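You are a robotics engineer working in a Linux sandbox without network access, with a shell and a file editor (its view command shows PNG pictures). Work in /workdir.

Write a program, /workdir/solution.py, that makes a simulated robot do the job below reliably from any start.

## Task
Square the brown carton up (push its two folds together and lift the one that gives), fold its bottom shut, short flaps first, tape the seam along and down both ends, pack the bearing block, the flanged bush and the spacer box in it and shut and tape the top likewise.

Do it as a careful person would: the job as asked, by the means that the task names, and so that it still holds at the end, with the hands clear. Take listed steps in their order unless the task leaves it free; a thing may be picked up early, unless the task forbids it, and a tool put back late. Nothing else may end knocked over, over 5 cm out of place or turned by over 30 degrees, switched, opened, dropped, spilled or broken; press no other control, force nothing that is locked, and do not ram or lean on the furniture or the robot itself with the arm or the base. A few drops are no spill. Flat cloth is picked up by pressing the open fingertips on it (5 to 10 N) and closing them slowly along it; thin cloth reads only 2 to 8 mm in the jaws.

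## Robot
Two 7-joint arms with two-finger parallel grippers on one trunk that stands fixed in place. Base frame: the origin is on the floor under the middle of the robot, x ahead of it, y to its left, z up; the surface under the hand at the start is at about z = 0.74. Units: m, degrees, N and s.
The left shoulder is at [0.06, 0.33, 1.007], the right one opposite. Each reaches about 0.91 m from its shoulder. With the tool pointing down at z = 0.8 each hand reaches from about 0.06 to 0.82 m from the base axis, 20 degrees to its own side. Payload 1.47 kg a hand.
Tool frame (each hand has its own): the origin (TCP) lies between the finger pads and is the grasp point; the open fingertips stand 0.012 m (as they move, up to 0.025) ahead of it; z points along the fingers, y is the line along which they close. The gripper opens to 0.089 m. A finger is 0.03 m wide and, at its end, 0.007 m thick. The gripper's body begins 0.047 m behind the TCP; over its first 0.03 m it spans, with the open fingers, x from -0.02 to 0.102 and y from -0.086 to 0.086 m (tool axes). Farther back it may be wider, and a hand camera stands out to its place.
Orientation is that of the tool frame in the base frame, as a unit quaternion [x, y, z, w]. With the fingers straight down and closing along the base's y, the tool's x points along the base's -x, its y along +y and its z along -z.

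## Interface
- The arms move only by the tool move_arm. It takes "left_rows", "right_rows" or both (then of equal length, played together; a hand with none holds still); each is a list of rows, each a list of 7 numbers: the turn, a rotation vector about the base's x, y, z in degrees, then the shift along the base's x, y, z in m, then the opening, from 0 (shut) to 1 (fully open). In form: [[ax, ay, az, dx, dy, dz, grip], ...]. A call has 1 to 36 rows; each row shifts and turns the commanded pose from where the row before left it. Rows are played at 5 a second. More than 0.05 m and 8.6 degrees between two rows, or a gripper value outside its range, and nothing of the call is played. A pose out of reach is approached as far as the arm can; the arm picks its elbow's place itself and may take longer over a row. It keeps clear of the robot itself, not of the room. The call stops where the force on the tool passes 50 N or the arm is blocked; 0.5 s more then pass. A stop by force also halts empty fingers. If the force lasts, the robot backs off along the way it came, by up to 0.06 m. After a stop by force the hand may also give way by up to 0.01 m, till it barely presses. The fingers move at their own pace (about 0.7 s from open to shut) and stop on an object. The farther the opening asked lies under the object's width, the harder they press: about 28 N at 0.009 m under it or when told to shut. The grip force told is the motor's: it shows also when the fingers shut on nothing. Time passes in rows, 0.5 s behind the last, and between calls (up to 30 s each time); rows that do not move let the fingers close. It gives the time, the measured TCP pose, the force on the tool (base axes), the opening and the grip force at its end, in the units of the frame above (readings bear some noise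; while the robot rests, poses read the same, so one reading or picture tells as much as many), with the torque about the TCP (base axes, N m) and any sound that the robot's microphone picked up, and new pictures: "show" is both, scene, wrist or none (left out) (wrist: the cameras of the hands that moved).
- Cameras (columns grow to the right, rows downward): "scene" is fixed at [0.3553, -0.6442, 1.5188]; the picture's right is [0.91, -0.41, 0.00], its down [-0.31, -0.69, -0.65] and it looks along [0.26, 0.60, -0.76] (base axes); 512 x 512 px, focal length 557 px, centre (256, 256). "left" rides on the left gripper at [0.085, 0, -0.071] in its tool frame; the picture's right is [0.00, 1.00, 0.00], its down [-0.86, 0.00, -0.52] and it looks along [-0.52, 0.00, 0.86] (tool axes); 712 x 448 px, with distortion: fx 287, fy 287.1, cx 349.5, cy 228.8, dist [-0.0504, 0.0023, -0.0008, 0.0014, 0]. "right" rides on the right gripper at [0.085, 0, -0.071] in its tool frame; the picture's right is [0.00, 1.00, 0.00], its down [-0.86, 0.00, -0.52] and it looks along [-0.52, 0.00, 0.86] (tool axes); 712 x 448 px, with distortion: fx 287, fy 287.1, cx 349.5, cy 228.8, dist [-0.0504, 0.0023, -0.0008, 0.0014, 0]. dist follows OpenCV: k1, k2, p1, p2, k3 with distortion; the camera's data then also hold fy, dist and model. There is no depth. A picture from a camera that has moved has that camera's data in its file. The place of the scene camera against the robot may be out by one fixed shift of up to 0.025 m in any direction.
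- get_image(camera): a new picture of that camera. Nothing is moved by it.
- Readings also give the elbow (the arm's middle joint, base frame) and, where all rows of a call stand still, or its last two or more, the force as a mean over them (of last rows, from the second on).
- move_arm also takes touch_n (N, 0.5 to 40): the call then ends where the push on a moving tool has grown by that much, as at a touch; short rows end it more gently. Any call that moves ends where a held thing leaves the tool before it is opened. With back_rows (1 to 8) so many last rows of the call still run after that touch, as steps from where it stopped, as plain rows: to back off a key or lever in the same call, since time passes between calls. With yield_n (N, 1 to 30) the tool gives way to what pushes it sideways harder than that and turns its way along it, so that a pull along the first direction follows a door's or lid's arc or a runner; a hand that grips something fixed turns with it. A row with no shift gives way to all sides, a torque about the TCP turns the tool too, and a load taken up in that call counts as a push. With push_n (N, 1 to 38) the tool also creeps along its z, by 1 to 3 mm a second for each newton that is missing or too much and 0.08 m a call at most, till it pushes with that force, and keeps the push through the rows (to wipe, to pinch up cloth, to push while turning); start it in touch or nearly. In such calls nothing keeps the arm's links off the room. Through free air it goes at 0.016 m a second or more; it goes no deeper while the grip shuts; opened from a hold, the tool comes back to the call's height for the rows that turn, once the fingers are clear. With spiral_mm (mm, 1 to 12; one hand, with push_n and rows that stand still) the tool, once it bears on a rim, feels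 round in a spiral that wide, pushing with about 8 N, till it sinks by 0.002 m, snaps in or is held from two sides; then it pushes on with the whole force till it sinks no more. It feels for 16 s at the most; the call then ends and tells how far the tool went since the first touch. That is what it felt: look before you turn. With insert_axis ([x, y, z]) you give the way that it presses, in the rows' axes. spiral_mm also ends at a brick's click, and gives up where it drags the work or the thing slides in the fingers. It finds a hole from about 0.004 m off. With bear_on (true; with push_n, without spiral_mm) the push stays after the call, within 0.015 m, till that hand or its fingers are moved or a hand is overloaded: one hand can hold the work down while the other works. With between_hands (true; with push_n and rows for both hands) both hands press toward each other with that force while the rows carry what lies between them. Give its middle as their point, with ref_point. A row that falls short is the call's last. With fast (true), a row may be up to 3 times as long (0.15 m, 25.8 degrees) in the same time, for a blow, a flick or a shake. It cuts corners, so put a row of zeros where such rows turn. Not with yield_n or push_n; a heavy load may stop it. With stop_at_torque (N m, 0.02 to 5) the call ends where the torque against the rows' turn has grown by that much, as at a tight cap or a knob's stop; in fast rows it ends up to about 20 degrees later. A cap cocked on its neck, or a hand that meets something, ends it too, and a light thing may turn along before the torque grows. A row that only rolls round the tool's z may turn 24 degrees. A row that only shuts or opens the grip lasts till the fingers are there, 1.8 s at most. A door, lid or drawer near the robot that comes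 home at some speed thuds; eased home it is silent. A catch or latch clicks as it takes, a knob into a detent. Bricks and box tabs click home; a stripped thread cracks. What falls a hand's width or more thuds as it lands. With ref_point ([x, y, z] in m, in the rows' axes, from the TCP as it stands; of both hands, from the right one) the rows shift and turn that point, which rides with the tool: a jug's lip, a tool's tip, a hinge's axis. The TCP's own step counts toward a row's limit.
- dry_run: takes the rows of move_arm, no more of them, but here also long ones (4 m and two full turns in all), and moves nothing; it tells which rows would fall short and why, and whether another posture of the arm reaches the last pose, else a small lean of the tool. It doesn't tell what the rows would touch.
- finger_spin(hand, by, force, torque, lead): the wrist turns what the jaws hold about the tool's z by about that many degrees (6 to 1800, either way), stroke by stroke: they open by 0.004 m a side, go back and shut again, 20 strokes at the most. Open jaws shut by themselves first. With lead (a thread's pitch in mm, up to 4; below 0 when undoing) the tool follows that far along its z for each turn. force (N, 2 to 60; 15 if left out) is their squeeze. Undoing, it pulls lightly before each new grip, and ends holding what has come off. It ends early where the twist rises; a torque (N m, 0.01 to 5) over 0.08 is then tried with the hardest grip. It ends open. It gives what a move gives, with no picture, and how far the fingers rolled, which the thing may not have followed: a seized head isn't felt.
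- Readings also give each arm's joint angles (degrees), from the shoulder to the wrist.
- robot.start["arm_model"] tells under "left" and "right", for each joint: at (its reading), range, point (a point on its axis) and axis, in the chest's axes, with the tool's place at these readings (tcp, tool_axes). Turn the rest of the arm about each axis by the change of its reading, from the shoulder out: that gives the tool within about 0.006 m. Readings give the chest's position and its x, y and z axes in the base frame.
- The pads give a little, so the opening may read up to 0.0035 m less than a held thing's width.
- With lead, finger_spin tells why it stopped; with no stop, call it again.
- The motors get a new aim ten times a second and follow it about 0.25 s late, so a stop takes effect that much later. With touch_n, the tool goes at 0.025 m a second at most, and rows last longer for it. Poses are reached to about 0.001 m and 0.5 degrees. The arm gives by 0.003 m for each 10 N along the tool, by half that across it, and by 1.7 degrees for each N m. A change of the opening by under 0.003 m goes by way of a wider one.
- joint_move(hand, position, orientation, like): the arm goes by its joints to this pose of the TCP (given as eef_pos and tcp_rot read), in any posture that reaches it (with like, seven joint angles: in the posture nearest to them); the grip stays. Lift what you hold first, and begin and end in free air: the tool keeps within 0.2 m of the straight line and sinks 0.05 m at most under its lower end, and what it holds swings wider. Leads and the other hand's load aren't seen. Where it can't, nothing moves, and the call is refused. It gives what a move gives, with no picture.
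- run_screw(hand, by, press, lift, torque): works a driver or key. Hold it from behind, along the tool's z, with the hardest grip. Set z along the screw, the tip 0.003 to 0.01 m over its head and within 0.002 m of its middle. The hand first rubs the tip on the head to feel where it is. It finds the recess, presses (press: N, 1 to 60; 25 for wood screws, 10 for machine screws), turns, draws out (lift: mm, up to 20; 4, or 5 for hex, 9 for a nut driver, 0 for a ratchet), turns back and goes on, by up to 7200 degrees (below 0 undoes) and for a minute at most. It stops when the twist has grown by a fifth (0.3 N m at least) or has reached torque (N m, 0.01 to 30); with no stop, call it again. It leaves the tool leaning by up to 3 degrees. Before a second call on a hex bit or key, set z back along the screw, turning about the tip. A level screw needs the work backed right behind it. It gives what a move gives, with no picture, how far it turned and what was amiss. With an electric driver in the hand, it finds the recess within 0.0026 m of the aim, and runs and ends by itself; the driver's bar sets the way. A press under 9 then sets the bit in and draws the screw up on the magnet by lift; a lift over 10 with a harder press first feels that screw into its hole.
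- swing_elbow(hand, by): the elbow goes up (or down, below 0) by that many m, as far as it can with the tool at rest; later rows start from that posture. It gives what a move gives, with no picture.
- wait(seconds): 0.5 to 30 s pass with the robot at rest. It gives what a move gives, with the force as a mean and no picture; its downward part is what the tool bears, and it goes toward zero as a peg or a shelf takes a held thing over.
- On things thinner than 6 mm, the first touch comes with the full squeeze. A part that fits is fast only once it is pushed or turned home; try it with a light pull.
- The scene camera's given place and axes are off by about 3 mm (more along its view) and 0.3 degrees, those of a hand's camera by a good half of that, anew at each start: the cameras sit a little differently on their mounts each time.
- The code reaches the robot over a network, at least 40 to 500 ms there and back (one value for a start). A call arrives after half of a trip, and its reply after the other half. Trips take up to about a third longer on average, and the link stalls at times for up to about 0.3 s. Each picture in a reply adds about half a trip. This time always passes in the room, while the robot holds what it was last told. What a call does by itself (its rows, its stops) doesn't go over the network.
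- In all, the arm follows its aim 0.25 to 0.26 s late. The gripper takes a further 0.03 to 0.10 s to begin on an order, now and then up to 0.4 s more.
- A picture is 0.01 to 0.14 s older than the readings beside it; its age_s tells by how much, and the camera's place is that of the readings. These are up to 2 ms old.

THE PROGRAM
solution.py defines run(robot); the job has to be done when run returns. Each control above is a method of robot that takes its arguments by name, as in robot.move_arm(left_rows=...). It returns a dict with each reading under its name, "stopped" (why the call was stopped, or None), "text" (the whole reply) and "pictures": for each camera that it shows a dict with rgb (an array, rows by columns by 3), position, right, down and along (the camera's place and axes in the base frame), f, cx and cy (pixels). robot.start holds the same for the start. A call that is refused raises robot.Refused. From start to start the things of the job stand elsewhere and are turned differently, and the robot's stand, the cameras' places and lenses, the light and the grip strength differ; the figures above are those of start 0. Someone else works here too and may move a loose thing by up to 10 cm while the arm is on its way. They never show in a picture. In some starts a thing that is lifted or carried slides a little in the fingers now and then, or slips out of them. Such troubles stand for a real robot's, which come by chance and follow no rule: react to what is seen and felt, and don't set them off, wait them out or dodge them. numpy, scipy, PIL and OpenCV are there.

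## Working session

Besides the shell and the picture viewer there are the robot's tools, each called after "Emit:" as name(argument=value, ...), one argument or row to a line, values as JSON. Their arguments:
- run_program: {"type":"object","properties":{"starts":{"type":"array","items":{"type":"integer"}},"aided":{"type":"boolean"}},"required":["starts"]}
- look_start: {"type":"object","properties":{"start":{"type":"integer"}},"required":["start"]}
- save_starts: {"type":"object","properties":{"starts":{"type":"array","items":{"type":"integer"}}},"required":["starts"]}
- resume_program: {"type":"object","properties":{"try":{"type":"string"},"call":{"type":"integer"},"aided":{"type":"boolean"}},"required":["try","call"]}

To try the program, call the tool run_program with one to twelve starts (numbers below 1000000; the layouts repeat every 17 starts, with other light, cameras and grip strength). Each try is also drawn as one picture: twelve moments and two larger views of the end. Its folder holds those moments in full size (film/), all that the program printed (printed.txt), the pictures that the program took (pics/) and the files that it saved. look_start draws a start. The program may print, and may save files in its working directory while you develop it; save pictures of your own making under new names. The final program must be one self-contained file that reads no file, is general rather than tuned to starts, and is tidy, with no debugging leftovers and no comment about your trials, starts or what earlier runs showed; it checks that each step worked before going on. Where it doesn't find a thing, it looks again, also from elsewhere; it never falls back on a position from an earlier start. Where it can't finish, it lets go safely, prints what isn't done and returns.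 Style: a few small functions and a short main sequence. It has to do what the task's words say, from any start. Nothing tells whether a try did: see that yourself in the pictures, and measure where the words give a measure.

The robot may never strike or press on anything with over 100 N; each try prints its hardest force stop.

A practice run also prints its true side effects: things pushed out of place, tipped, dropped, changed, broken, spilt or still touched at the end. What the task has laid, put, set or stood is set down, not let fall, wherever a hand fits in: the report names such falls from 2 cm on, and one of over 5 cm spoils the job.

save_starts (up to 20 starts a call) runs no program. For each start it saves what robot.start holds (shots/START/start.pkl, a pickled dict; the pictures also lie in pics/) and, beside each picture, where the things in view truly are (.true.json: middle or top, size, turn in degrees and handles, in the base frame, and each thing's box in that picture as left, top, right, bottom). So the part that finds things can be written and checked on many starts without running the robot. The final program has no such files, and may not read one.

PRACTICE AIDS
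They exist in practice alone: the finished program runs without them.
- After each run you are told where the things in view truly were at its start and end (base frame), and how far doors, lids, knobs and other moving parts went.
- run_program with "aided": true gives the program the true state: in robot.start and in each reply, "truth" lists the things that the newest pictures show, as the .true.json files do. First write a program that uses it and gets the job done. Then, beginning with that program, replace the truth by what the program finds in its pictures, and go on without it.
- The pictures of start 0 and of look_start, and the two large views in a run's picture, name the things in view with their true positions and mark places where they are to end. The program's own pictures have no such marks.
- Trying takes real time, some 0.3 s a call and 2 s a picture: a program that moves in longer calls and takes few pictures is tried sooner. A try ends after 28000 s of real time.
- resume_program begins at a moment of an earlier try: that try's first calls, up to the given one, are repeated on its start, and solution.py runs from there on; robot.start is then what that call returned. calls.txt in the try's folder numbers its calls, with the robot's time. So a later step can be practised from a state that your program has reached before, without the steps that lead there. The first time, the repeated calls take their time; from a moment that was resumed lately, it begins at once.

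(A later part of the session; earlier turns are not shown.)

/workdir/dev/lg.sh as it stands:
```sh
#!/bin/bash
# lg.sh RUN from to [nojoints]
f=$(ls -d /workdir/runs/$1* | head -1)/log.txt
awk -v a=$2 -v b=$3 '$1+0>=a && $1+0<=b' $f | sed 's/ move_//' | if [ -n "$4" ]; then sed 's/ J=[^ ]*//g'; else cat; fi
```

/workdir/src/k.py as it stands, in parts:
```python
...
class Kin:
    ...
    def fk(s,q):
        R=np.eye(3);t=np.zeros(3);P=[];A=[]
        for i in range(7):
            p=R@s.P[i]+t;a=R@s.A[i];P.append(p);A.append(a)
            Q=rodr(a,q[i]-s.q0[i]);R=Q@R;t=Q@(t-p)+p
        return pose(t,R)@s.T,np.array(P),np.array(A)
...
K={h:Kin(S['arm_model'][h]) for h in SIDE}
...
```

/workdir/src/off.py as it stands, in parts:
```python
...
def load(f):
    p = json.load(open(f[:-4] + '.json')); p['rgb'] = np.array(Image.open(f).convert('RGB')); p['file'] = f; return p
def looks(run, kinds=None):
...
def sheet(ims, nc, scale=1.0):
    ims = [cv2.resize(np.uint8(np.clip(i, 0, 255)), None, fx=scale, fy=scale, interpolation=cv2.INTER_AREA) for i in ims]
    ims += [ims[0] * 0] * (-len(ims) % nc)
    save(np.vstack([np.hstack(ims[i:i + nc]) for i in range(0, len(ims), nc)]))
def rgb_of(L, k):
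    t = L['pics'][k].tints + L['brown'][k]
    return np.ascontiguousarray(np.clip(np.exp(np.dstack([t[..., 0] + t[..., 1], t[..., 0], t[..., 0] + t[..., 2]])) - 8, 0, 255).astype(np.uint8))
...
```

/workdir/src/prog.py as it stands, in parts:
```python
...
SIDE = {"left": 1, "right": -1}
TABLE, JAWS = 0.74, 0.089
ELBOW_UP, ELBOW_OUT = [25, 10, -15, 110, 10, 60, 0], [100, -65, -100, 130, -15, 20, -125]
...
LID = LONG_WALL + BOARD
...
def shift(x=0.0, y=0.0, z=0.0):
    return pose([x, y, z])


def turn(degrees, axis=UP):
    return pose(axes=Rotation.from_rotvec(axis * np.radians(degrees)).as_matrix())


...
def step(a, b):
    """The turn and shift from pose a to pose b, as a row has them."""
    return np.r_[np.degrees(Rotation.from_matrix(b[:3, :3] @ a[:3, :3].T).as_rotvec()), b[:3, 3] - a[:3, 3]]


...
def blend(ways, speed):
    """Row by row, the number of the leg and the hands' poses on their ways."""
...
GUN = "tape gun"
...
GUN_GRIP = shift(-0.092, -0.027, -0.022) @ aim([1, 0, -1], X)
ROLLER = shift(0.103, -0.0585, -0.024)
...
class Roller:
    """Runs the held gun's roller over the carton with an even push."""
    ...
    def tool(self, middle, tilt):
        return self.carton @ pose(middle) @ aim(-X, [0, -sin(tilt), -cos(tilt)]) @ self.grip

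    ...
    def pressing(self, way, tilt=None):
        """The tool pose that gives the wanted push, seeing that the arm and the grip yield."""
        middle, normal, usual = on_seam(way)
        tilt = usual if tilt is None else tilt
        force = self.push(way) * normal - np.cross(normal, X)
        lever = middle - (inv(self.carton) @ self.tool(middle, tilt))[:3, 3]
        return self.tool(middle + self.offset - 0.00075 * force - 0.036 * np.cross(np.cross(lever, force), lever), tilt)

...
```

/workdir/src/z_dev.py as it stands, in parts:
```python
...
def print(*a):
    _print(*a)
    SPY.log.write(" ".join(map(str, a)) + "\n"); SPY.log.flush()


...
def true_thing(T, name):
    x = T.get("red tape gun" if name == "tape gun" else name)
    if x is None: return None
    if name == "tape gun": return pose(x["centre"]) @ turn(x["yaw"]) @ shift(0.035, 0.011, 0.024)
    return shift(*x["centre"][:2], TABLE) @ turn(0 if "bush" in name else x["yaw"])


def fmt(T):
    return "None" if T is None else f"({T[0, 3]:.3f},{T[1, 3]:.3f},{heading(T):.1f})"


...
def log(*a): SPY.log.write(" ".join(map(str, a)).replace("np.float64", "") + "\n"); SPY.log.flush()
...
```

```bash
cd /workdir/src && cat > k2.py <<'E'
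from k import *
def rows(run, hand='r'):
    for l in open(glob.glob(f'/workdir/runs/{run}*')[0] + '/log.txt'):
        m = re.search(r'^(\d+) t=\d+ (\S+) (\S*) .*?\|%s p=(\S+) e=\S+ F=\S+ w=\S+ J=(\[\S+\])(.*)' % hand, l)
        if m: yield int(m[1]), m[2], m[3], np.array(eval(m[5]), float), m[6]
def show(n, w, q, h='right'):
    F, P, A = K[h].fk(np.radians(q))
    print(n, w[-14:], q.astype(int).tolist(), 'tcp', F[:3, 3].round(2), 'z', F[:3, 2].round(1), 'elb', P[3].round(2), 'wr', P[5].round(2))
if __name__ == '__main__':
    for n, kind, w, q, rest in rows(sys.argv[1]):
        if int(sys.argv[2]) <= n <= int(sys.argv[3]) and kind != 'wait' and (n - int(sys.argv[2])) % int(sys.argv[4]) == 0: show(n, w, q)
E
python3 k2.py 043_start26 373 403 3; echo;  python3 k2.py 043_start22 375 420 3; python3 - <<'E'
from k import *
k=K['right']; print(np.degrees(k.q0)); 
F,P,A=k.fk(np.zeros(7)); print(P, A, F)
E
```

```text
373 e:804/pick:498 [23, 33, -33, 158, -17, -55, 21] tcp [ 0.51 -0.37  0.77] z [ 0.7 -0.  -0.7] elb [ 0.25 -0.28  1.23] wr [ 0.28 -0.39  0.9 ]
376 7/__init__:719 [56, 44, -58, 83, 85, 68, 89] tcp [ 0.7  -0.02  0.99] z [ 0.2  0.7 -0.7] elb [ 0.22 -0.17  1.2 ] wr [ 0.57 -0.15  1.16]
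379 :1031/roll:746 [61, 40, -60, 89, 84, 64, 87] tcp [ 0.69 -0.02  0.99] z [ 0.3  0.6 -0.7] elb [ 0.2  -0.17  1.21] wr [ 0.55 -0.15  1.17]
382 :1031/roll:746 [62, 38, -63, 86, 80, 68, 92] tcp [ 0.68 -0.02  1.04] z [ 0.3  0.6 -0.7] elb [ 0.19 -0.18  1.22] wr [ 0.55 -0.16  1.21]
385 :1031/roll:746 [75, 29, -67, 96, 74, 62, 95] tcp [0.63 0.   1.05] z [ 0.3  0.7 -0.7] elb [ 0.15 -0.19  1.25] wr [ 0.49 -0.14  1.22]
391 tape:809 [88, 23, -73, 104, 71, 55, 97] tcp [0.59 0.01 1.05] z [ 0.3  0.7 -0.7] elb [ 0.11 -0.2   1.27] wr [ 0.45 -0.12  1.22]
394 /bear_down:782 [88, 23, -73, 104, 71, 55, 97] tcp [0.59 0.01 1.05] z [ 0.3  0.7 -0.7] elb [ 0.11 -0.2   1.27] wr [ 0.45 -0.12  1.22]
397 :1031/roll:746 [150, 30, -106, 130, 80, 19, 87] tcp [0.46 0.07 1.05] z [ 0.6  0.5 -0.6] elb [-0.03 -0.22  1.27] wr [ 0.25 -0.04  1.17]
400 :1031/roll:746 [158, 44, -89, 134, 100, -3, 77] tcp [0.35 0.11 1.01] z [ 0.7  0.5 -0.5] elb [-0.11 -0.2   1.22] wr [0.12 0.03 1.08]

375 e:804/pick:498 [7, 26, -21, 128, 126, 27, -139] tcp [ 0.58 -0.44  0.77] z [ 0.7  0.1 -0.7] elb [ 0.23 -0.33  1.25] wr [ 0.45 -0.42  0.98]
378 7/__init__:719 [52, 40, -55, 86, 82, 68, 86] tcp [ 0.7  -0.06  0.99] z [ 0.2  0.7 -0.7] elb [ 0.22 -0.19  1.21] wr [ 0.57 -0.19  1.17]
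381 :1031/roll:746 [58, 34, -57, 93, 80, 63, 84] tcp [ 0.68 -0.06  1.  ] z [ 0.3  0.7 -0.7] elb [ 0.2  -0.19  1.23] wr [ 0.54 -0.19  1.18]
384 :1031/roll:746 [58, 32, -58, 90, 75, 66, 90] tcp [ 0.68 -0.06  1.04] z [ 0.3  0.7 -0.7] elb [ 0.19 -0.2   1.24] wr [ 0.54 -0.19  1.21]
387 :1031/roll:746 [62, 29, -61, 92, 74, 66, 92] tcp [ 0.66 -0.05  1.06] z [ 0.3  0.7 -0.7] elb [ 0.18 -0.21  1.25] wr [ 0.53 -0.19  1.23]
390 :1031/roll:746 [66, 26, -62, 96, 72, 63, 92] tcp [ 0.65 -0.05  1.05] z [ 0.3  0.7 -0.7] elb [ 0.16 -0.21  1.26] wr [ 0.51 -0.19  1.22]
393 :1031/roll:746 [87, 11, -70, 110, 62, 49, 96] tcp [ 0.59 -0.03  1.06] z [ 0.3  0.7 -0.7] elb [ 0.11 -0.26  1.29] wr [ 0.45 -0.17  1.22]
396 tape:809 [87, 11, -70, 110, 62, 49, 97] tcp [ 0.59 -0.03  1.06] z [ 0.3  0.7 -0.7] elb [ 0.11 -0.26  1.29] wr [ 0.45 -0.17  1.22]
399 /bear_down:782 [87, 11, -69, 110, 62, 49, 96] tcp [ 0.58 -0.02  1.06] z [ 0.3  0.7 -0.7] elb [ 0.11 -0.26  1.29] wr [ 0.44 -0.16  1.22]
402 :1031/roll:746 [87, -13, -50, 131, 25, 14, 118] tcp [0.51 0.   1.06] z [ 0.4  0.6 -0.7] elb [ 0.1  -0.37  1.3 ] wr [ 0.35 -0.15  1.18]
405 :1031/roll:746 [5, -23, 43, 152, -10, -10, 161] tcp [0.39 0.05 1.03] z [ 0.7  0.5 -0.6] elb [-0.02 -0.3   1.29] wr [ 0.22 -0.12  1.11]
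408 :1031/roll:746 [-13, -43, 83, 157, 19, -17, 155] tcp [0.33 0.08 0.98] z [ 0.8  0.4 -0.4] elb [-0.12 -0.24  1.23] wr [ 0.13 -0.08  1.03]
411 :1031/roll:746 [-24, -41, 98, 157, 27, -26, 152] tcp [0.33 0.08 0.94] z [ 0.8  0.5 -0.4] elb [-0.1  -0.2   1.22] wr [ 0.13 -0.08  0.99]
414 pe:813/cut:763 [4, -41, 62, 150, 28, 0, 140] tcp [0.32 0.09 1.06] z [ 0.7  0.5 -0.5] elb [-0.12 -0.3   1.24] wr [ 0.12 -0.07  1.12]
417 5/set_down:205 [120, -40, -141, 140, -15, -28, -31] tcp [ 0.59 -0.44  0.78] z [ 0.7  0.1 -0.7] elb [ 0.2  -0.5   1.21] wr [ 0.37 -0.44  0.9 ]
420 5/set_down:208 [119, -40, -140, 140, -15, -27, -31] tcp [ 0.59 -0.44  0.78] z [ 0.7  0.1 -0.7] elb [ 0.2  -0.51  1.21] wr [ 0.37 -0.44  0.91]
[  80.9   -30.39  -46.21  116.81  -21.53   85.59 -139.36]
[[ 0.06  -0.33   1.007]
 [ 0.06  -0.33   1.007]
 [ 0.06  -0.33   1.3  ]
 [ 0.112 -0.33   1.3  ]
 [ 0.035 -0.33   1.642]
 [ 0.035 -0.33   1.642]
 [-0.041 -0.33   1.74 ]] [[ 0.  0.  1.]
 [-0.  1.  0.]
 [-0.  0.  1.]
 [ 0.  1.  0.]
 [-0.  0.  1.]
 [ 0.  1.  0.]
 [-0. -0.  1.]] [[-1.    -0.    -0.    -0.041]
 [ 0.    -1.    -0.    -0.33 ]
 [-0.    -0.     1.     1.889]
 [ 0.     0.     0.     1.   ]]
```

```bash
cd /workdir/src && cat > k3.py <<'E'
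from k2 import *
def follow(h, q, poses, W=np.ones(7), damp=1e-4, push=0.0, rest=None, pull=0.0):
    k = K[h]; q = np.radians(np.array(q, float)); out = []
    mid = k.lim.mean(1); half = (k.lim[:, 1] - k.lim[:, 0]) / 2
    for T in poses:
        for i in range(6):
            F, P, A = k.fk(q); d = step(F, T); e = np.r_[np.radians(d[:3]) * 0.3, d[3:]]
            J = np.r_[A.T * 0.3, np.cross(A, F[:3, 3] - P).T]
            Jp = (W[:, None] * J.T) @ np.linalg.inv(J * W @ J.T + damp * np.eye(6))
            dq = Jp @ e
            if i == 0 and (push or pull): dq += (np.eye(7) - Jp @ J) @ (-push * ((q - mid) / half) ** 5 + (pull * (np.radians(rest) - q) if pull else 0))
            dq *= min(1, 0.3 / (abs(dq).max() + 1e-9))
            q = np.clip(q + dq, k.lim[:, 0], k.lim[:, 1])
            if norm(e) < 1e-4 and i: break
        out.append(np.r_[np.degrees(q), norm(e)])
    return np.array(out)
if __name__ == '__main__':
    segs = []
    for run in ['043_start22', '043_start26', '043_start32', '043_start27', '043_start14']:
        R = list(rows(run))
        for a, b in zip(R, R[1:]):
            if b[0] == a[0] + 1 and b[1] == 'move_' and 'ERR' not in b[4] and re.search(r'tape:814|set_down:204|let_go:882|see_carton:470|pick:496', b[2]) and abs(a[3] - b[3]).max() > 15: segs.append((run, b[0], b[2][-12:], a[3], b[3]))
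    for run, n, w, a, b in segs[::3]:
        path = [p[0] for _, p in blend([[K['right'].fk(np.radians(q))[0] for q in (a, b)]], 0.1)]
        print(run[-2:], n, w, a.astype(int), b.astype(int), (follow('right', a, path)[-1, :7] - b).round().astype(int))
E
python3 k3.py | sed 's/  */ /g'
```

```text
22 55 e_carton:470 [ 16 28 11 106 -7 46 31] [ 3 -24 1 131 42 48 -9] [0 0 0 0 0 0 0]
22 104 e_carton:470 [-5 6 8 95 25 80 86] [ 0 -24 4 131 44 49 -10] [ 1 0 -1 0 0 0 0]
22 188 set_down:204 [ 134 16 -151 130 52 32 -62] [ 146 -21 -157 126 130 12 -152] [ 1 0 -1 0 0 0 0]
22 222 e_carton:470 [ 130 -55 -118 89 15 84 -61] [ 110 45 -131 127 76 83 -28] [0 0 0 0 0 0 0]
22 329 e_carton:470 [ -4 3 8 110 27 66 86] [ 3 -24 1 132 43 48 -10] [0 0 0 0 0 0 0]
22 416 set_down:204 [ 53 -30 -64 132 -21 22 -12] [ 114 -36 -134 142 -12 -24 -32] [ 1 0 -1 0 -2 0 2]
26 73 e_carton:470 [ 32 19 -7 100 2 62 -66] [ 25 -23 -12 132 33 40 1] [ 1 0 -1 0 -1 0 1]
26 113 e_carton:470 [ 0 19 39 84 -12 82 62] [-11 -24 18 130 50 49 -11] [0 0 0 0 0 0 0]
26 191 e_carton:470 [ 144 15 -139 148 111 2 -99] [ 144 29 -144 129 60 59 -16] [ 7 -2 -5 0 -3 -3 2]
26 233 e_carton:470 [ 136 -58 -122 92 16 77 -64] [ 118 44 -130 127 75 76 -23] [0 0 0 0 0 0 0]
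26 339 e_carton:470 [ 1 20 37 93 -13 70 63] [-11 -24 18 130 50 49 -10] [ 1 0 -1 0 0 0 0]
26 463 let_go:882 [ 98 31 -87 135 64 22 22] [ 111 40 -118 119 46 54 35] [ 0 -1 0 0 -1 0 0]
26 683 set_down:204 [-130 51 130 148 -71 39 48] [-102 47 83 150 -136 32 95] [ 1 -3 0 -1 -1 -2 3]
32 87 e_carton:470 [ 21 4 4 120 0 57 -65] [ 10 -39 -4 142 36 48 -3] [0 0 0 0 0 0 0]
32 127 e_carton:470 [-32 -3 65 105 3 77 62] [-15 -39 13 140 51 59 -14] [-1 0 1 0 1 1 -1]
32 229 set_down:204 [ 112 15 -152 124 56 65 -95] [ 117 -19 -148 135 75 32 -133] [-1 0 1 0 0 0 0]
32 263 e_carton:470 [ 116 -48 -110 109 17 78 -64] [ 32 -43 -21 144 17 42 11] [0 0 0 0 0 0 0]
32 370 e_carton:470 [-15 -7 17 121 30 67 81] [ -2 -39 5 142 44 53 -9] [ 1 0 -1 0 -1 0 0]
32 528 let_go:882 [ 92 -57 -78 118 -55 85 -47] [ 96 -48 -67 96 -44 103 -52] [0 1 0 0 0 0 0]
27 55 e_carton:470 [ 19 22 9 115 -6 42 32] [ 10 -32 -5 137 37 47 -5] [ 1 0 -1 0 -1 0 0]
27 104 e_carton:470 [-12 -3 14 105 27 79 86] [ -3 -32 6 137 45 52 -10] [ 2 0 -2 0 -1 -1 1]
27 185 set_down:204 [ 48 -60 -71 122 -26 53 -44] [ 59 -66 -110 133 -43 22 -54] [ 0 -1 0 0 -2 1 1]
27 219 e_carton:470 [ 124 -52 -114 100 16 80 -62] [ 37 -36 -26 139 17 40 10] [ 1 0 0 0 -1 0 0]
27 326 e_carton:470 [-10 -2 13 115 28 68 82] [ -2 -31 4 136 44 51 -10] [ 2 0 -1 0 -1 -1 1]
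27 411 set_down:204 [ 46 -57 -71 122 -23 52 -46] [ 60 -64 -110 134 -39 20 -56] [0 0 0 0 0 0 0]
14 76 e_carton:470 [ 22 15 0 104 0 61 -68] [ 13 -24 -8 132 38 46 -8] [ 1 0 -1 0 0 0 0]
14 116 e_carton:470 [ -9 16 44 88 -11 80 58] [-19 -25 18 130 52 54 -16] [0 0 0 0 0 0 0]
14 204 e_carton:470 [ 131 7 -148 142 102 7 -103] [ 140 30 -146 129 61 63 -21] [0 0 0 0 0 0 0]
14 246 e_carton:470 [ 133 -58 -122 90 14 81 -65] [ 112 44 -132 127 75 81 -28] [0 0 0 0 0 0 0]
14 351 e_carton:470 [-10 17 44 99 -12 69 60] [-20 -25 19 130 52 54 -17] [0 0 0 0 0 0 0]
14 673 set_down:204 [ 88 -67 -58 125 90 -76 -121] [ 86 -79 -90 147 51 -68 -100] [0 1 0 0 0 0 0]
```

```bash
cd /workdir/src && cat > k4.py <<'E'
from k3 import *
lay = pickle.load(open('lay.pkl', 'rb'))
def path_of(*poses, speed=0.15): return [p[0] for _, p in blend([list(poses)], speed)]
def roller(work, z):
    r = Roller.__new__(Roller)
    r.carton = work @ shift(z=z) @ turn(np.interp(work[0, 3], [0.48, 0.56], [58, 68])); r.grip = inv(ROLLER) @ GUN_GRIP; r.offset = np.zeros(3)
    return r
def roll_path(r):
    return [r.tool([0, -0.13, 0.085], 0), r.tool([0, -0.125, 0], 0)] + [r.pressing(w) for w in np.linspace(-0.172, 0.172, 30)] + [r.pressing(0.172, 36), r.tool([0, 0.135, 0], 36), r.tool([0, 0.14, 0.1], 36)]
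def body(q):
    F, P, A = K['right'].fk(np.radians(q[:7]))
    pts = np.vstack([np.linspace(P[3], P[5], 8), np.linspace(P[5], P[6], 3)])
    return np.hypot(pts[:, 0], np.maximum(0, abs(pts[:, 1]) - 0.05)).min(), P[3], P[5]
LIM = np.degrees(K['right'].lim)
def margin(Q): return np.minimum(Q[:, :7] - LIM[:, 0], LIM[:, 1] - Q[:, :7]).min()
def family(T, q0, h='right', stepd=20):
    q, e = ik(h, T, np.radians(q0)); out = []
    for sgn in 1, -1:
        p, prev = q.copy(), None
        for i in range(200):
            F, P, A = K[h].fk(p); J = np.r_[A.T * 0.3, np.cross(A, F[:3, 3] - P).T]; n = np.linalg.svd(J)[2][-1]
            n *= np.sign(n @ prev) if prev is not None else sgn * np.sign(n[0]); prev = n
            p, e = ik(h, T, p + n * np.radians(5))
            if e > 1e-3 or margin(np.degrees(p)[None]) < 1: break
            if (i + 1) % (stepd // 5) == 0: out.append(np.degrees(p))
        if sgn == 1: out = out[::-1] + [np.degrees(q)]
    return out
if __name__ == '__main__':
    print([fmt(true_thing(T, GUN)) + f'{w[0,3]:.2f}' for k, (T, w) in sorted(lay.items())])
    r0 = roller(shift(0.56, 0.0, TABLE), LID)
    for q in family(roll_path(r0)[0], [52, 40, -55, 86, 82, 68, 86], stepd=25)[:24]:
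        s = f'{q.round().astype(int).tolist()} elb {body(q)[1].round(2)}'
        for x, y, z in (0.49, 0, LID), (0.56, 0.045, LID), (0.56, 0, 0.1255), (0.61, 0, LID):
            P = roll_path(roller(shift(x, y, TABLE), z))
            q1, e = ik('right', P[0], np.radians(q)); Q = follow('right', np.degrees(q1), path_of(*P))
            s += f' | e{Q[:, 7].max() * 1000:.0f} m{margin(Q):.0f} b{min(body(x)[0] for x in Q):.2f} v{abs(np.diff(Q[:, :7], axis=0)).max():.0f}'
            if y: s += f' {Q[-1, :7].round().astype(int).tolist()}'
        print(s.replace(', ', ','))
E
python3 k4.py | sed 's/  */ /g'
```

```text
['(0.629,-0.549,33.0)0.56', '(0.820,-0.452,24.0)0.59', '(0.752,-0.524,-8.0)0.56', '(0.701,-0.490,-10.0)0.56', '(0.667,-0.389,10.0)0.56', '(0.717,-0.539,10.0)0.61', '(0.576,-0.351,31.0)0.56', '(0.682,-0.572,-11.0)0.56', '(0.598,-0.350,-3.0)0.56', '(0.547,-0.527,27.0)0.53', '(0.657,-0.348,5.0)0.56', '(0.755,-0.384,18.0)0.56', '(0.684,-0.520,-12.0)0.56', '(0.598,-0.505,-11.0)0.56', '(0.570,-0.427,32.0)0.49', '(0.667,-0.539,10.0)0.56']
[42,98,-136,82,166,123,120] elb [ 0.3 -0.16 1. ] | e26 m0 b0.00 v7 | e31 m0 b0.01 v8 [143,99,-118,132,102,67,107] | e70 m0 b0.01 v11 | e32 m0 b0.01 v10
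[49,89,-125,81,149,119,111] elb [ 0.28 -0.14 1.04] | e16 m0 b0.00 v7 | e16 m0 b0.01 v8 [143,99,-118,132,102,67,107] | e34 m0 b0.01 v10 | e15 m0 b0.01 v10
[54,79,-114,79,132,112,104] elb [ 0.27 -0.13 1.08] | e8 m0 b0.00 v6 | e6 m0 b0.00 v8 [143,99,-118,132,102,67,107] | e16 m0 b0.01 v10 | e5 m0 b0.01 v10
[58,68,-102,78,117,103,99] elb [ 0.25 -0.13 1.13] | e3 m0 b0.00 v6 | e3 m0 b0.00 v8 [143,99,-118,132,102,67,107] | e9 m0 b0.00 v10 | e1 m0 b0.00 v7
[59,57,-89,77,103,93,96] elb [ 0.23 -0.15 1.17] | e0 m0 b0.00 v5 | e0 m11 b0.00 v7 [147,90,-115,132,97,58,106] | e0 m3 b0.02 v7 | e0 m16 b0.02 v7
[56,46,-74,77,89,83,95] elb [ 0.22 -0.17 1.2 ] | e0 m7 b0.00 v7 | e0 m17 b0.01 v9 [156,67,-108,132,85,36,106] | e0 m14 b0.02 v10 | e0 m22 b0.01 v9
[51,37,-58,77,76,73,96] elb [ 0.22 -0.2 1.22] | e14 m0 b0.03 v16 | e414 m0 b0.16 v25 [38,-15,19,134,-62,14,175] | e23 m0 b0.11 v20 | e110 m0 b0.17 v22
[41,31,-41,78,66,66,98] elb [ 0.22 -0.23 1.24] | e7 m0 b0.03 v13 | e170 m0 b0.06 v36 [-1,-27,59,140,0,3,163] | e10 m0 b0.11 v13 | e1 m0 b0.08 v37
[29,27,-22,79,56,60,101] elb [ 0.22 -0.26 1.25] | e3 m0 b0.03 v9 | e40 m0 b0.06 v30 [-1,-27,59,140,0,3,163] | e1 m0 b0.11 v13 | e0 m10 b0.09 v28
[16,26,-4,79,47,56,104] elb [ 0.23 -0.29 1.25] | e1 m0 b0.03 v8 | e3 m0 b0.06 v20 [-1,-27,59,140,0,3,163] | e0 m13 b0.10 v12 | e0 m21 b0.09 v21
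[3,26,14,80,38,52,108] elb [ 0.23 -0.31 1.25] | e0 m10 b0.02 v8 | e0 m1 b0.06 v13 [-1,-28,60,140,1,4,162] | e0 m28 b0.09 v10 | e0 m31 b0.09 v14
[-10,28,32,81,27,48,113] elb [ 0.24 -0.33 1.24] | e0 m26 b0.02 v9 | e0 m24 b0.05 v10 [-6,-32,67,139,28,5,141] | e0 m32 b0.06 v9 | e0 m33 b0.10 v19
[-21,33,48,82,15,46,120] elb [ 0.25 -0.36 1.23] | e0 m34 b0.01 v10 | e0 m39 b0.03 v11 [-14,-42,74,135,58,12,119] | e0 m38 b0.04 v14 | e0 m25 b0.14 v24
[-29,40,62,82,-1,45,129] elb [ 0.26 -0.39 1.22] | e557 m0 b0.25 v53 | e415 m0 b0.16 v21 [-109,14,169,133,-72,21,175] | e331 m0 b0.18 v14 | e435 m0 b0.21 v28
[-34,48,74,82,-18,46,138] elb [ 0.28 -0.42 1.19] | e557 m0 b0.26 v53 | e415 m0 b0.16 v24 [-109,14,169,133,-72,21,175] | e331 m0 b0.18 v16 | e430 m0 b0.21 v30
[-36,58,85,80,-35,51,147] elb [ 0.29 -0.44 1.16] | e557 m0 b0.26 v53 | e415 m0 b0.16 v25 [-109,14,168,133,-72,21,175] | e331 m0 b0.18 v17 | e381 m0 b0.22 v40
[-36,69,96,79,-52,58,154] elb [ 0.31 -0.45 1.12] | e557 m0 b0.26 v53 | e415 m0 b0.16 v25 [-109,14,168,133,-72,21,175] | e331 m0 b0.18 v17 | e381 m0 b0.22 v40
[-33,80,108,78,-68,67,159] elb [ 0.33 -0.44 1.08] | e557 m0 b0.26 v53 | e415 m0 b0.16 v25 [-109,14,168,133,-72,21,175] | e331 m0 b0.18 v17 | e134 m0 b0.20 v19
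[-28,90,121,77,-82,78,161] elb [ 0.34 -0.43 1.03] | e557 m0 b0.26 v53 | e111 m0 b0.15 v10 [16,118,137,139,-160,128,175] | e151 m0 b0.16 v19 | e89 m0 b0.20 v8
[-21,99,135,77,-96,88,161] elb [ 0.35 -0.4 1. ] | e161 m0 b0.08 v8 | e111 m0 b0.15 v7 [16,118,137,139,-160,128,175] | e80 m0 b0.16 v7 | e89 m0 b0.20 v8
[-13,105,150,78,-110,98,160] elb [ 0.35 -0.37 0.97] | e161 m0 b0.08 v10 | e111 m0 b0.15 v7 [16,118,137,139,-160,128,175] | e80 m0 b0.16 v7 | e89 m0 b0.20 v8
[-3,110,165,79,-123,107,156] elb [ 0.35 -0.33 0.96] | e161 m0 b0.08 v10 | e111 m0 b0.15 v7 [16,118,137,139,-160,128,175] | e80 m0 b0.16 v7 | e89 m0 b0.20 v8
```

```bash
cd /workdir/src && cat > k5.py <<'E'
from k4 import *
for d in sorted(glob.glob('/workdir/runs/04[0-3]*')):
    run = d.split('/')[-1]
    R = [(body(q)[0], n, w, q, rest) for n, kind, w, q, rest in rows(run) if re.search('roll|cut', w)]
    if not R: continue
    b, n, w, q, rest = min(R, key=lambda r: r[0])
    F, P, A = K['right'].fk(np.radians(q))
    if b < 0.1: print(run, n, f'b{b:.2f}', q.astype(int).tolist(), 'elb', P[3].round(2), 'wr', P[5].round(2), 'j7', P[6].round(2), 'BODY' * any("robot's body" in r[4] for r in R))
E
python3 k5.py | sed 's/  */ /g'; grep -l "robot's body" ../runs/*/log.txt
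```

```text
040_start1 177 b0.07 [-16, -43, 77, 141, 10, -2, 158] elb [-0.11 -0.23 1.23] wr [ 0.15 -0.02 1.11] j7 [0.23 0.07 1.12] 
040_start11 177 b0.07 [-16, -43, 77, 141, 10, -2, 158] elb [-0.11 -0.23 1.23] wr [ 0.15 -0.02 1.11] j7 [0.23 0.07 1.12] 
040_start15 406 b0.02 [-14, -67, 97, 144, 46, 4, 156] elb [-0.19 -0.21 1.12] wr [ 0.07 -0.01 1. ] j7 [0.15 0.08 1.01] 
040_start4 199 b0.09 [-10, -44, 75, 149, 22, -5, 147] elb [-0.12 -0.25 1.23] wr [ 0.14 -0.05 1.09] j7 [0.22 0.03 1.1 ] 
040_start7 176 b0.07 [-20, -44, 84, 144, 13, -8, 159] elb [-0.11 -0.21 1.22] wr [ 0.15 -0.03 1.07] j7 [0.22 0.07 1.08] 
040_start8 181 b0.09 [-5, -45, 69, 150, 18, -3, 149] elb [-0.13 -0.26 1.23] wr [ 0.13 -0.06 1.11] j7 [0.22 0.03 1.12] 
041_start4 198 b0.08 [-7, -46, 70, 147, 19, 1, 149] elb [-0.13 -0.26 1.22] wr [ 0.13 -0.05 1.12] j7 [0.22 0.04 1.13] 
042_start17 409 b0.09 [-24, -42, 96, 156, 25, -23, 154] elb [-0.1 -0.2 1.22] wr [ 0.14 -0.08 1. ] j7 [0.22 0.01 1.01] 
042_start19 438 b0.08 [-24, -42, 98, 154, 28, -23, 151] elb [-0.1 -0.2 1.22] wr [ 0.13 -0.07 1. ] j7 [0.21 0.03 1.01] 
042_start20 182 b0.10 [-4, -42, 68, 150, 20, -6, 146] elb [-0.12 -0.27 1.24] wr [ 0.14 -0.06 1.11] j7 [0.22 0.02 1.13] 
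042_start22 191 b0.09 [-1, -44, 68, 152, 30, -5, 138] elb [-0.13 -0.28 1.23] wr [ 0.12 -0.07 1.1 ] j7 [0.21 0.01 1.12] 
042_start24 405 b0.05 [-30, -46, 102, 145, 31, -16, 150] elb [-0.1 -0.18 1.2 ] wr [ 0.14 -0.02 1. ] j7 [0.22 0.07 1.01] 
042_start25 400 b0.08 [-26, -39, 101, 153, 36, -24, 143] elb [-0.09 -0.2 1.23] wr [ 0.13 -0.06 0.99] j7 [0.22 0.02 1.01] 
042_start28 423 b0.05 [-28, -48, 99, 146, 22, -15, 159] elb [-0.11 -0.18 1.2 ] wr [ 0.14 -0.03 1.01] j7 [0.21 0.07 1.01] 
042_start30 402 b0.07 [-15, -36, 92, 152, 52, -20, 123] elb [-0.09 -0.23 1.24] wr [ 0.11 -0.05 1.02] j7 [0.21 0.01 1.05] 
042_start31 417 b0.07 [-18, -33, 95, 149, 61, -22, 114] elb [-0.08 -0.23 1.25] wr [ 0.11 -0.04 1.03] j7 [0.22 0.02 1.05] 
042_start33 416 b0.07 [-25, -45, 97, 151, 26, -17, 154] elb [-0.11 -0.19 1.21] wr [ 0.14 -0.05 1. ] j7 [0.22 0.04 1.01] 
043_start12 436 b0.09 [-26, -40, 99, 155, 27, -26, 151] elb [-0.09 -0.2 1.23] wr [ 0.14 -0.07 0.99] j7 [0.22 0.02 1.01] 
043_start13 188 b0.02 [164, 70, -100, 140, 65, 15, 119] elb [-0.19 -0.21 1.12] wr [ 0.1 -0. 1.09] j7 [0.2 0.05 1.12] 
043_start14 188 b0.02 [163, 72, -103, 140, 86, 22, 100] elb [-0.19 -0.2 1.11] wr [ 0.1 -0. 1.1] j7 [0.22 0.03 1.12] 
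043_start18 409 b0.09 [-37, -39, 102, 151, 21, -28, 152] elb [-0.06 -0.17 1.23] wr [ 0.18 -0.07 0.99] j7 [0.26 0.03 1.01] 
043_start20 407 b0.08 [-16, -45, 88, 154, 25, -14, 152] elb [-0.12 -0.22 1.22] wr [ 0.13 -0.07 1.03] j7 [0.21 0.03 1.04] 
043_start21 405 b0.09 [-14, -43, 86, 154, 29, -14, 147] elb [-0.12 -0.23 1.22] wr [ 0.13 -0.07 1.03] j7 [0.21 0.02 1.05] 
043_start22 183 b0.02 [165, 74, -98, 144, 104, 20, 87] elb [-0.2 -0.21 1.09] wr [ 0.1 -0.02 1.07] j7 [0.22 0.01 1.08] 
043_start23 445 b0.08 [-28, -44, 94, 151, 22, -22, 151] elb [-0.1 -0.19 1.22] wr [ 0.16 -0.06 1.02] j7 [0.24 0.03 1.03] 
043_start26 512 b0.01 [158, 49, -85, 132, 106, -6, 75] elb [-0.13 -0.2 1.2 ] wr [0.09 0.04 1.06] j7 [0.21 0.06 1.07] BODY
043_start27 406 b0.04 [-18, -55, 99, 148, 45, -8, 150] elb [-0.16 -0.21 1.17] wr [ 0.09 -0.03 0.99] j7 [0.18 0.05 1.01] 
043_start29 410 b0.09 [-25, -41, 97, 156, 24, -25, 154] elb [-0.1 -0.2 1.22] wr [ 0.14 -0.08 0.99] j7 [0.22 0.01 1.01] 
043_start32 219 b0.01 [170, 78, -104, 138, 50, 28, 143] elb [-0.21 -0.23 1.08] wr [0.05 0.01 1.11] j7 [0.15 0.07 1.13] 
../runs/043_start26/log.txt
```

View /workdir/runs/043_start32/film.png

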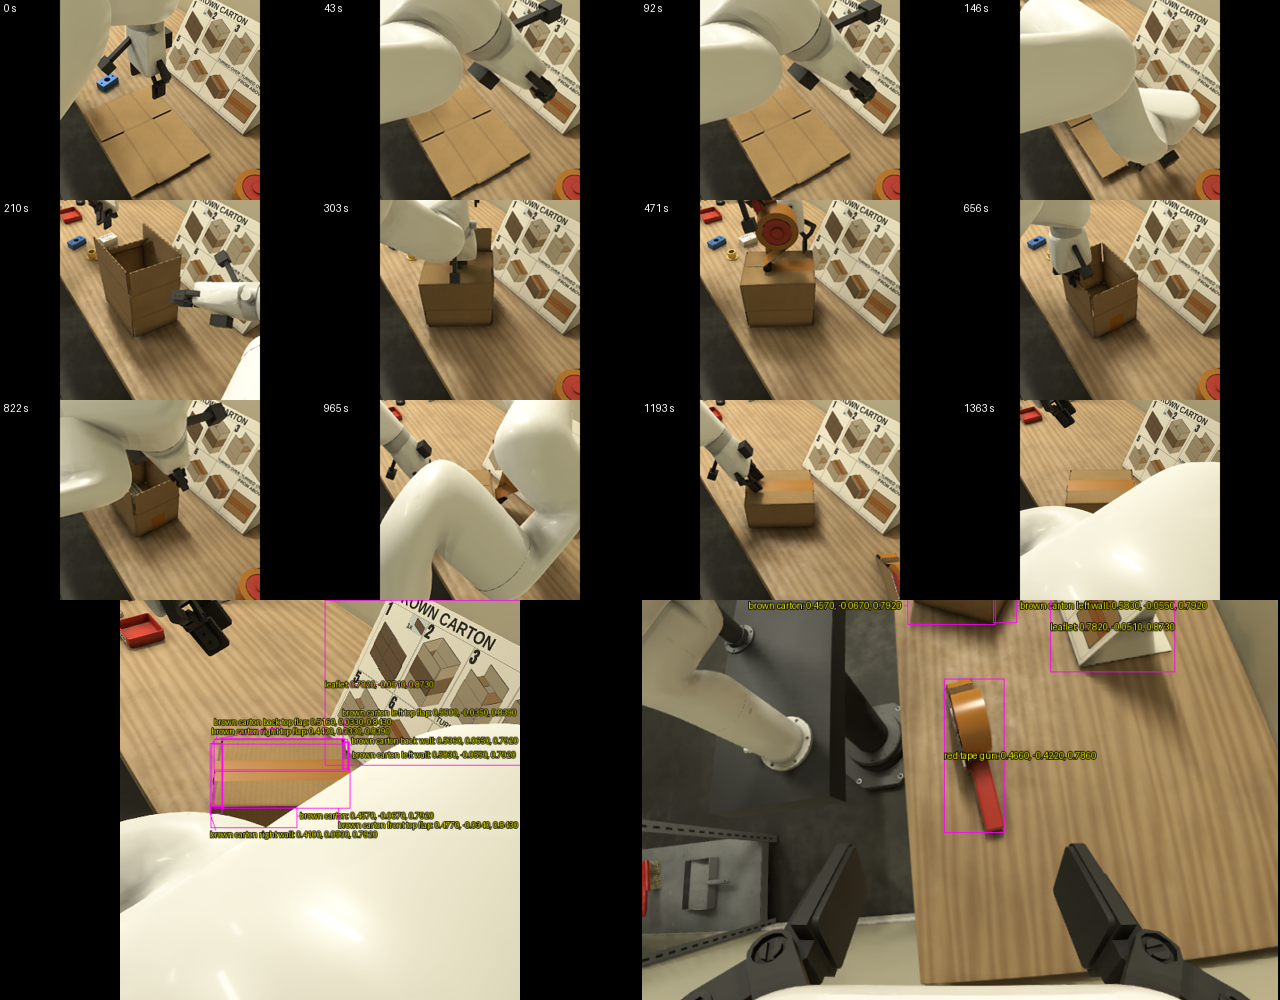

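```bash
cd /workdir/src && cat > t10.py <<'E'
from off import *
ims=[]
for L in looks('043_start32', [GUN]):
    if L['n'] in (485,491,501,504,509,514):
        im = rgb_of(L,0); x=L['truth']['red tape gun']; print(L['n'], {k:v for k,v in x.items() if k not in ('name','t','n')}, L['got'] and L['got'][0][2].round(2))
        ims.append(im)
sheet(ims,2,0.9)
E
python3 t10.py; cd ..; dev/lg.sh 043_start32 472 500 1 | sed 's/|l.*|r/|r/' | grep -v wait | cut -c1-170
```

```text
485 {'centre': [0.618, -0.539, 0.786], 'size': [0.307, 0.125, 0.058], 'yaw': 28.0, 'tilt': 90, 'foot_top_z': [0.706, 0.865], 'handles': [[0.538, -0.581, 0.758]]} None
491 {'centre': [0.618, -0.539, 0.786], 'size': [0.307, 0.125, 0.058], 'yaw': 28.0, 'tilt': 90, 'foot_top_z': [0.706, 0.865], 'handles': [[0.538, -0.581, 0.758]]} [ 0.37 -0.93  0.    0.79]
501 {'centre': [0.639, -0.587, 0.786], 'size': [0.307, 0.125, 0.058], 'yaw': 9.0, 'tilt': 90, 'foot_top_z': [0.706, 0.865], 'handles': [[0.549, -0.601, 0.758]]} None
504 {'centre': [0.639, -0.587, 0.786], 'size': [0.307, 0.125, 0.058], 'yaw': 9.0, 'tilt': 90, 'foot_top_z': [0.706, 0.865], 'handles': [[0.549, -0.601, 0.758]]} [0.11 0.99 0.   0.8 ]
509 {'centre': [0.63, -0.54, 0.786], 'size': [0.307, 0.125, 0.058], 'yaw': 26.0, 'tilt': 90, 'foot_top_z': [0.706, 0.865], 'handles': [[0.548, -0.58, 0.758]]} [0.11 0.99 0.   0.8 ]
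514 {'centre': [0.606, -0.498, 0.786], 'size': [0.307, 0.125, 0.058], 'yaw': 44.0, 'tilt': 90, 'foot_top_z': [0.706, 0.865], 'handles': [[0.541, -0.561, 0.758]]} [0.11 0.99 0.   0.8 ]
472 t=1074 let_go:882 |r p=[0.511,-0.476,1.046] e=[0,0,0],0 F=[0.4,-0.7,-4.3] w=22.1/21.9 LIM
473 t=1078 see_carton:470 |r p=[0.444,-0.212,1.108] e=[-1,-2,0],0 F=[-0.5,-0.2,0.9] w=89.1/0.0 heard thud, thud SOUND
474 t=1083 joint see_carton:472 |l p=[0.445,0.21,1.108] e=[0,0,0],0 F=[0.4,-0.2,-0.2] w=88.6/0.2
475 t=1087 joint see_carton:472 |r p=[0.445,-0.211,1.108] e=[0,0,0],0 F=[0.6,0.2,0.1] w=89.1/0.0
476 t=1088 see_carton:473 |r p=[0.445,-0.211,1.108] e=[0,-1,0],0 F=[-0.1,-0.3,-0.3] w=89.1/0.0
477 t=1088 get_i see_carton:473
478 t=1088 get_i see_carton:473
479 t=1096 tape:800 |l p=[0.43,0.032,0.926] e=[-2,-1,0],0 F=[0.6,-0.3,-0.3] w=88.6/0.0
480 t=1098 tape:801 |l p=[0.432,0.034,0.866] e=[0,1,0],0 F=[0.1,0.5,0.3] w=88.6/0.1
481 t=1099 tape:802 |l p=[0.428,0.036,0.873] e=[2,0,3],0 F=[0.4,-1.6,4.0] w=44.7/1.3
482 t=1101 tape:803/bear_down:782 |l p=[0.428,0.036,0.872] e=[2,0,7],0 F=[-4.6,1.6,16.9] w=45.4/4.2
483 t=1104 tape:804/pick:490 |r p=[0.525,-0.508,0.88] e=[-2,-1,-1],0 F=[-0.6,0.1,-0.7] w=89.1/0.0
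484 t=1106 pick:491/locate:449 |r p=[0.525,-0.507,0.882] e=[-1,1,0],0 F=[0.1,-0.0,0.0] w=89.1/0.1
485 t=1106 get_i pick:491/locate:449
486 t=1110 pick:491/locate:451 |r p=[0.478,-0.348,1.092] e=[0,2,1],0 F=[0.1,-0.6,0.4] w=89.1/0.0
487 t=1111 pick:491/locate:449 |r p=[0.477,-0.348,1.092] e=[-1,2,0],0 F=[-0.1,-0.0,-0.0] w=89.1/0.1
488 t=1111 get_i pick:491/locate:449
489 t=1116 pick:491/locate:451 |r p=[0.578,-0.501,1.09] e=[1,-1,-1],0 F=[0.1,0.1,0.0] w=89.1/0.1
490 t=1117 pick:491/locate:449 |r p=[0.579,-0.502,1.089] e=[1,-2,-2],0 F=[-0.0,-0.1,0.2] w=89.1/0.0
491 t=1117 get_i pick:491/locate:449
492 t=1125 pick:492/gun_grasp:773 |r p=[0.626,-0.466,0.84] e=[-1,0,0],0 F=[0.1,0.5,-0.3] w=0.2/18.2
493 t=1131 pick:492/gun_grasp:774 |r p=[0.669,-0.55,0.94] e=[-1,0,0],0 F=[-0.6,0.3,-0.2] w=0.2/17.9
494 t=1132 tape:804/pick:490 |r p=[0.691,-0.546,0.934] e=[-74,-13,53],35 F=[0.4,0.5,0.8] w=88.6/0.0 ERR ERR TEXT ['right hand out of reach, approached as far as the arm c
496 t=1134 tape:804/pick:490 |l p=[0.429,0.036,0.872] e=[3,0,7],1 F=[-1.2,1.3,14.8] w=45.6/2.5
497 t=1136 tape:804/pick:490 |r p=[0.691,-0.546,0.933] e=[-74,-12,52],34 F=[0.3,0.6,0.3] w=88.6/0.1 ERR ERR TEXT ['right hand out of reach, approached as far as the arm c
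499 t=1138 tape:804/pick:490 |l p=[0.429,0.036,0.872] e=[3,0,7],1 F=[-1.2,1.1,14.8] w=44.9/3.0
500 t=1139 pick:491/locate:449 |r p=[0.691,-0.546,0.932] e=[0,0,0],0 F=[-0.1,0.1,0.4] w=88.6/0.1
```

View /workdir/v/a.png

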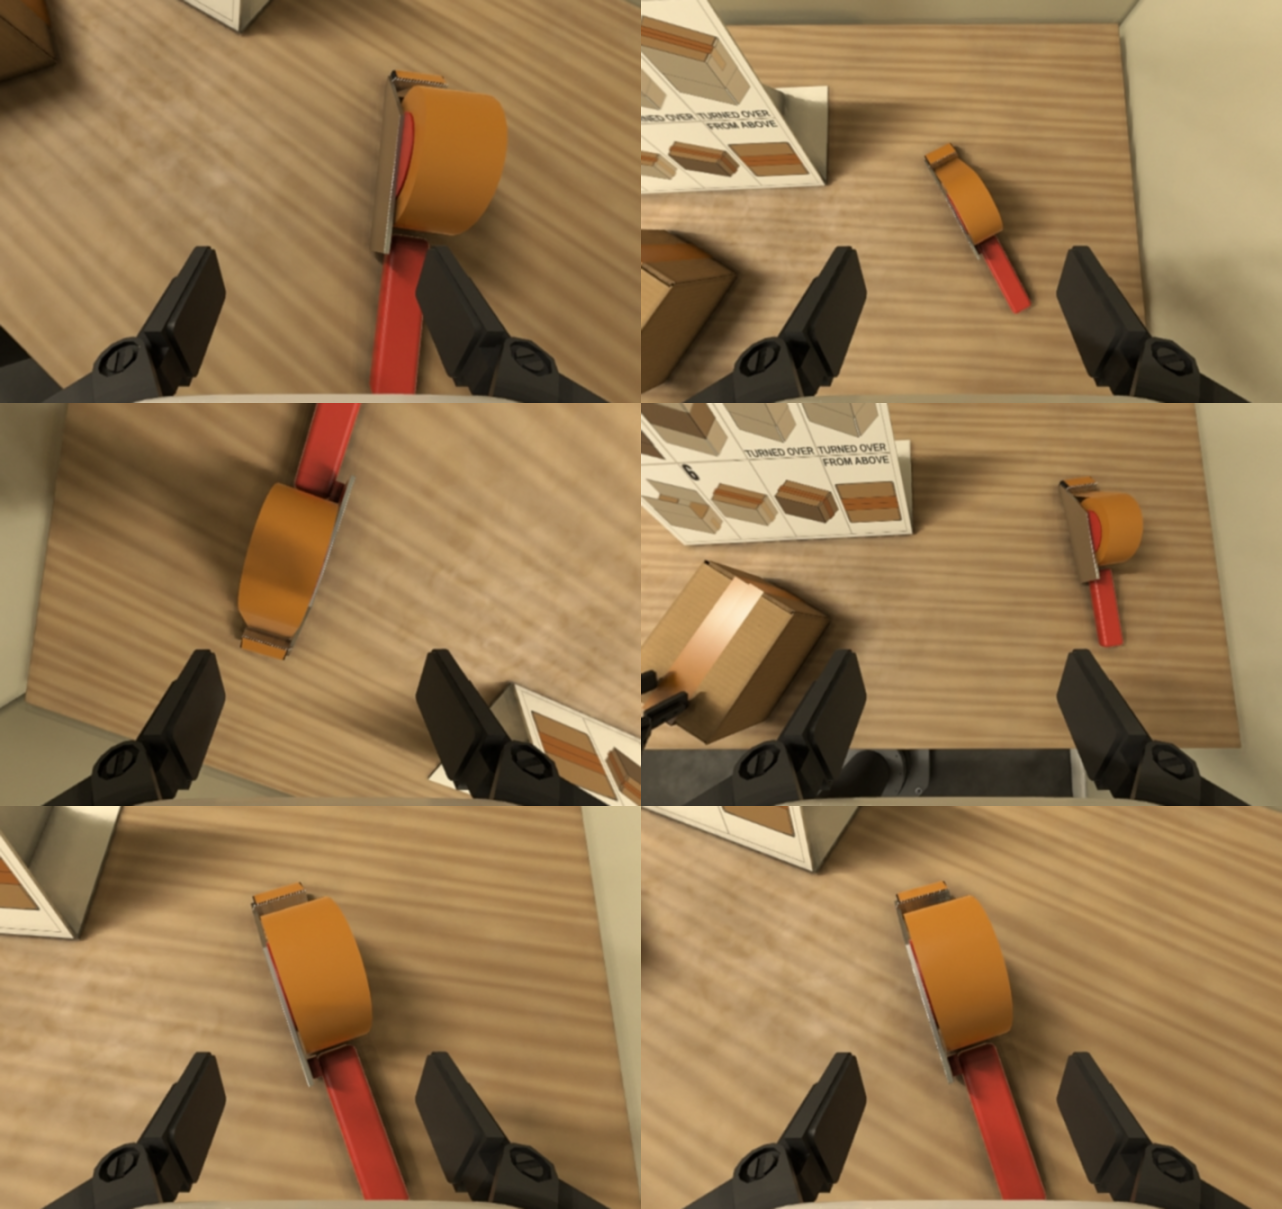

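```bash
cd /workdir/src && cat > k6.py <<'E'
from k4 import *
def nearest(h, T, like):
    k = K[h]; like = np.radians(like); q, e = ik(h, T, like, 100)
    q0 = q.copy()
    for i in range(60):
        F, P, A = k.fk(q); J = np.r_[A.T * 0.3, np.cross(A, F[:3, 3] - P).T]; n = np.linalg.svd(J)[2][-1]
        q, e = ik(h, T, q + n * np.clip(0.5 * n @ (like - q), -0.1, 0.1))
    return np.degrees(q0), np.degrees(q), e
if __name__ == '__main__':
  for run in '043_start26', '043_start32':
    for h in SIDE:
        seen = set(); prev = None
        for n, kind, w, q, rest in rows(run, h[0]):
            if kind == 'joint' and tuple((q / 8).round()) not in seen:
                seen.add(tuple((q / 8).round()))
                like = ELBOW_OUT if 'carry' in w and 'see' not in w else ELBOW_UP
                a, b, e = nearest(h, K[h].fk(np.radians(q))[0], like)
                print(run[-2:], h[0], n, w[-9:], q.astype(int).tolist(), 'seed', a.round().astype(int).tolist(), 'near', b.round().astype(int).tolist())
E
python3 k6.py | sed 's/, /,/g'
```

```text
26 l 1 urvey:456 [23,-34,-1,142,-24,37,36] seed [24,-34,-2,142,-25,37,37] near [11,-35,9,143,-14,35,28]
26 l 46 arton:472 [-1,-24,-2,130,43,52,-15] seed [21,-26,-20,131,32,46,-8] near [23,-27,-22,131,31,46,-7]
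26 l 74 arton:472 [-1,-24,-2,130,43,53,-14] seed [21,-26,-20,131,33,48,-7] near [23,-27,-22,131,31,47,-6]
26 l 79 carry:622 [79,-66,-80,132,-7,34,-119] seed [79,-66,-80,132,-7,34,-119] near [79,-67,-80,132,-9,34,-117]
26 l 197 carry:622 [97,-48,-91,108,8,67,-89] seed [97,-49,-91,108,7,67,-88] near [97,-52,-89,108,4,67,-86]
26 l 211 carry:622 [81,-65,-79,134,-7,31,-117] seed [81,-65,-79,134,-6,31,-118] near [81,-66,-79,134,-9,31,-115]
26 l 268 arton:472 [-2,-23,0,130,44,53,-15] seed [21,-25,-19,131,33,47,-8] near [24,-25,-21,131,32,47,-7]
26 r 2 urvey:456 [2,-39,3,147,-2,34,6] seed [19,-40,-12,146,-20,36,20] near [8,-39,-3,147,-9,34,11]
26 r 47 arton:472 [11,-23,-1,132,40,43,-4] seed [26,-24,-14,133,32,40,1] near [27,-24,-15,133,31,39,2]
26 r 57 arton:472 [10,-23,0,131,40,44,-4] seed [26,-24,-13,132,32,40,2] near [27,-24,-15,132,31,40,2]
26 r 75 arton:472 [12,-23,-1,131,40,43,-4] seed [27,-24,-13,132,32,40,1] near [28,-24,-14,132,32,39,2]
26 r 80 carry:622 [86,-63,-79,137,-8,22,-113] seed [86,-62,-79,137,-7,22,-114] near [86,-64,-79,137,-9,22,-112]
26 r 198 carry:622 [102,-46,-88,112,9,57,-84] seed [102,-46,-88,112,9,57,-84] near [102,-49,-87,112,5,57,-81]
26 r 212 carry:622 [90,-61,-79,138,-7,19,-111] seed [90,-61,-79,138,-6,19,-112] near [90,-62,-79,138,-8,19,-110]
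32 l 1 urvey:456 [22,-33,0,142,-22,37,35] seed [25,-33,-2,142,-24,38,37] near [12,-34,8,142,-13,35,29]
32 l 57 arton:472 [-2,-39,4,142,43,53,-8] seed [23,-41,-14,144,25,44,5] near [22,-41,-13,144,26,45,5]
32 l 88 arton:472 [-2,-39,4,142,44,53,-9] seed [23,-41,-14,144,26,44,4] near [22,-41,-14,144,27,44,4]
32 l 93 carry:622 [70,-74,-74,148,-18,30,-107] seed [68,-68,-72,148,-7,29,-115] near [69,-71,-73,148,-12,29,-112]
32 l 170 arton:472 [5,-39,-1,142,39,50,-5] seed [23,-41,-14,143,25,44,5] near [22,-41,-13,143,26,44,4]
32 l 241 carry:622 [82,-48,-76,126,10,60,-87] seed [82,-48,-76,126,10,60,-87] near [84,-53,-76,126,4,59,-82]
32 l 255 carry:622 [71,-67,-71,150,-6,25,-113] seed [71,-67,-71,150,-6,25,-113] near [72,-69,-72,150,-11,25,-109]
32 l 371 arton:472 [2,-39,1,142,41,51,-6] seed [23,-41,-14,144,25,44,6] near [22,-41,-14,143,26,44,5]
32 r 2 urvey:456 [2,-39,2,147,-3,34,6] seed [18,-40,-12,146,-21,36,19] near [8,-39,-3,147,-9,34,11]
32 r 58 arton:472 [-2,-39,4,142,43,53,-8] seed [23,-41,-14,144,25,44,5] near [22,-41,-13,144,26,45,5]
32 r 89 arton:472 [0,-39,3,142,43,52,-8] seed [23,-41,-14,144,26,44,5] near [22,-41,-13,144,27,44,4]
32 r 94 carry:622 [70,-73,-74,148,-17,30,-108] seed [68,-68,-72,148,-7,29,-116] near [69,-70,-73,148,-12,29,-112]
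32 r 117 arton:472 [-2,-39,4,142,44,53,-9] seed [23,-41,-14,144,26,44,4] near [22,-41,-14,144,27,44,4]
32 r 242 carry:622 [82,-47,-76,125,10,60,-87] seed [82,-48,-76,125,9,60,-86] near [84,-53,-76,125,3,59,-82]
32 r 256 carry:622 [70,-67,-71,150,-6,24,-113] seed [70,-67,-71,150,-6,24,-113] near [71,-69,-72,150,-12,24,-109]
32 r 372 arton:472 [-2,-39,5,142,44,53,-9] seed [23,-41,-14,144,26,44,5] near [22,-41,-13,144,26,44,4]
```

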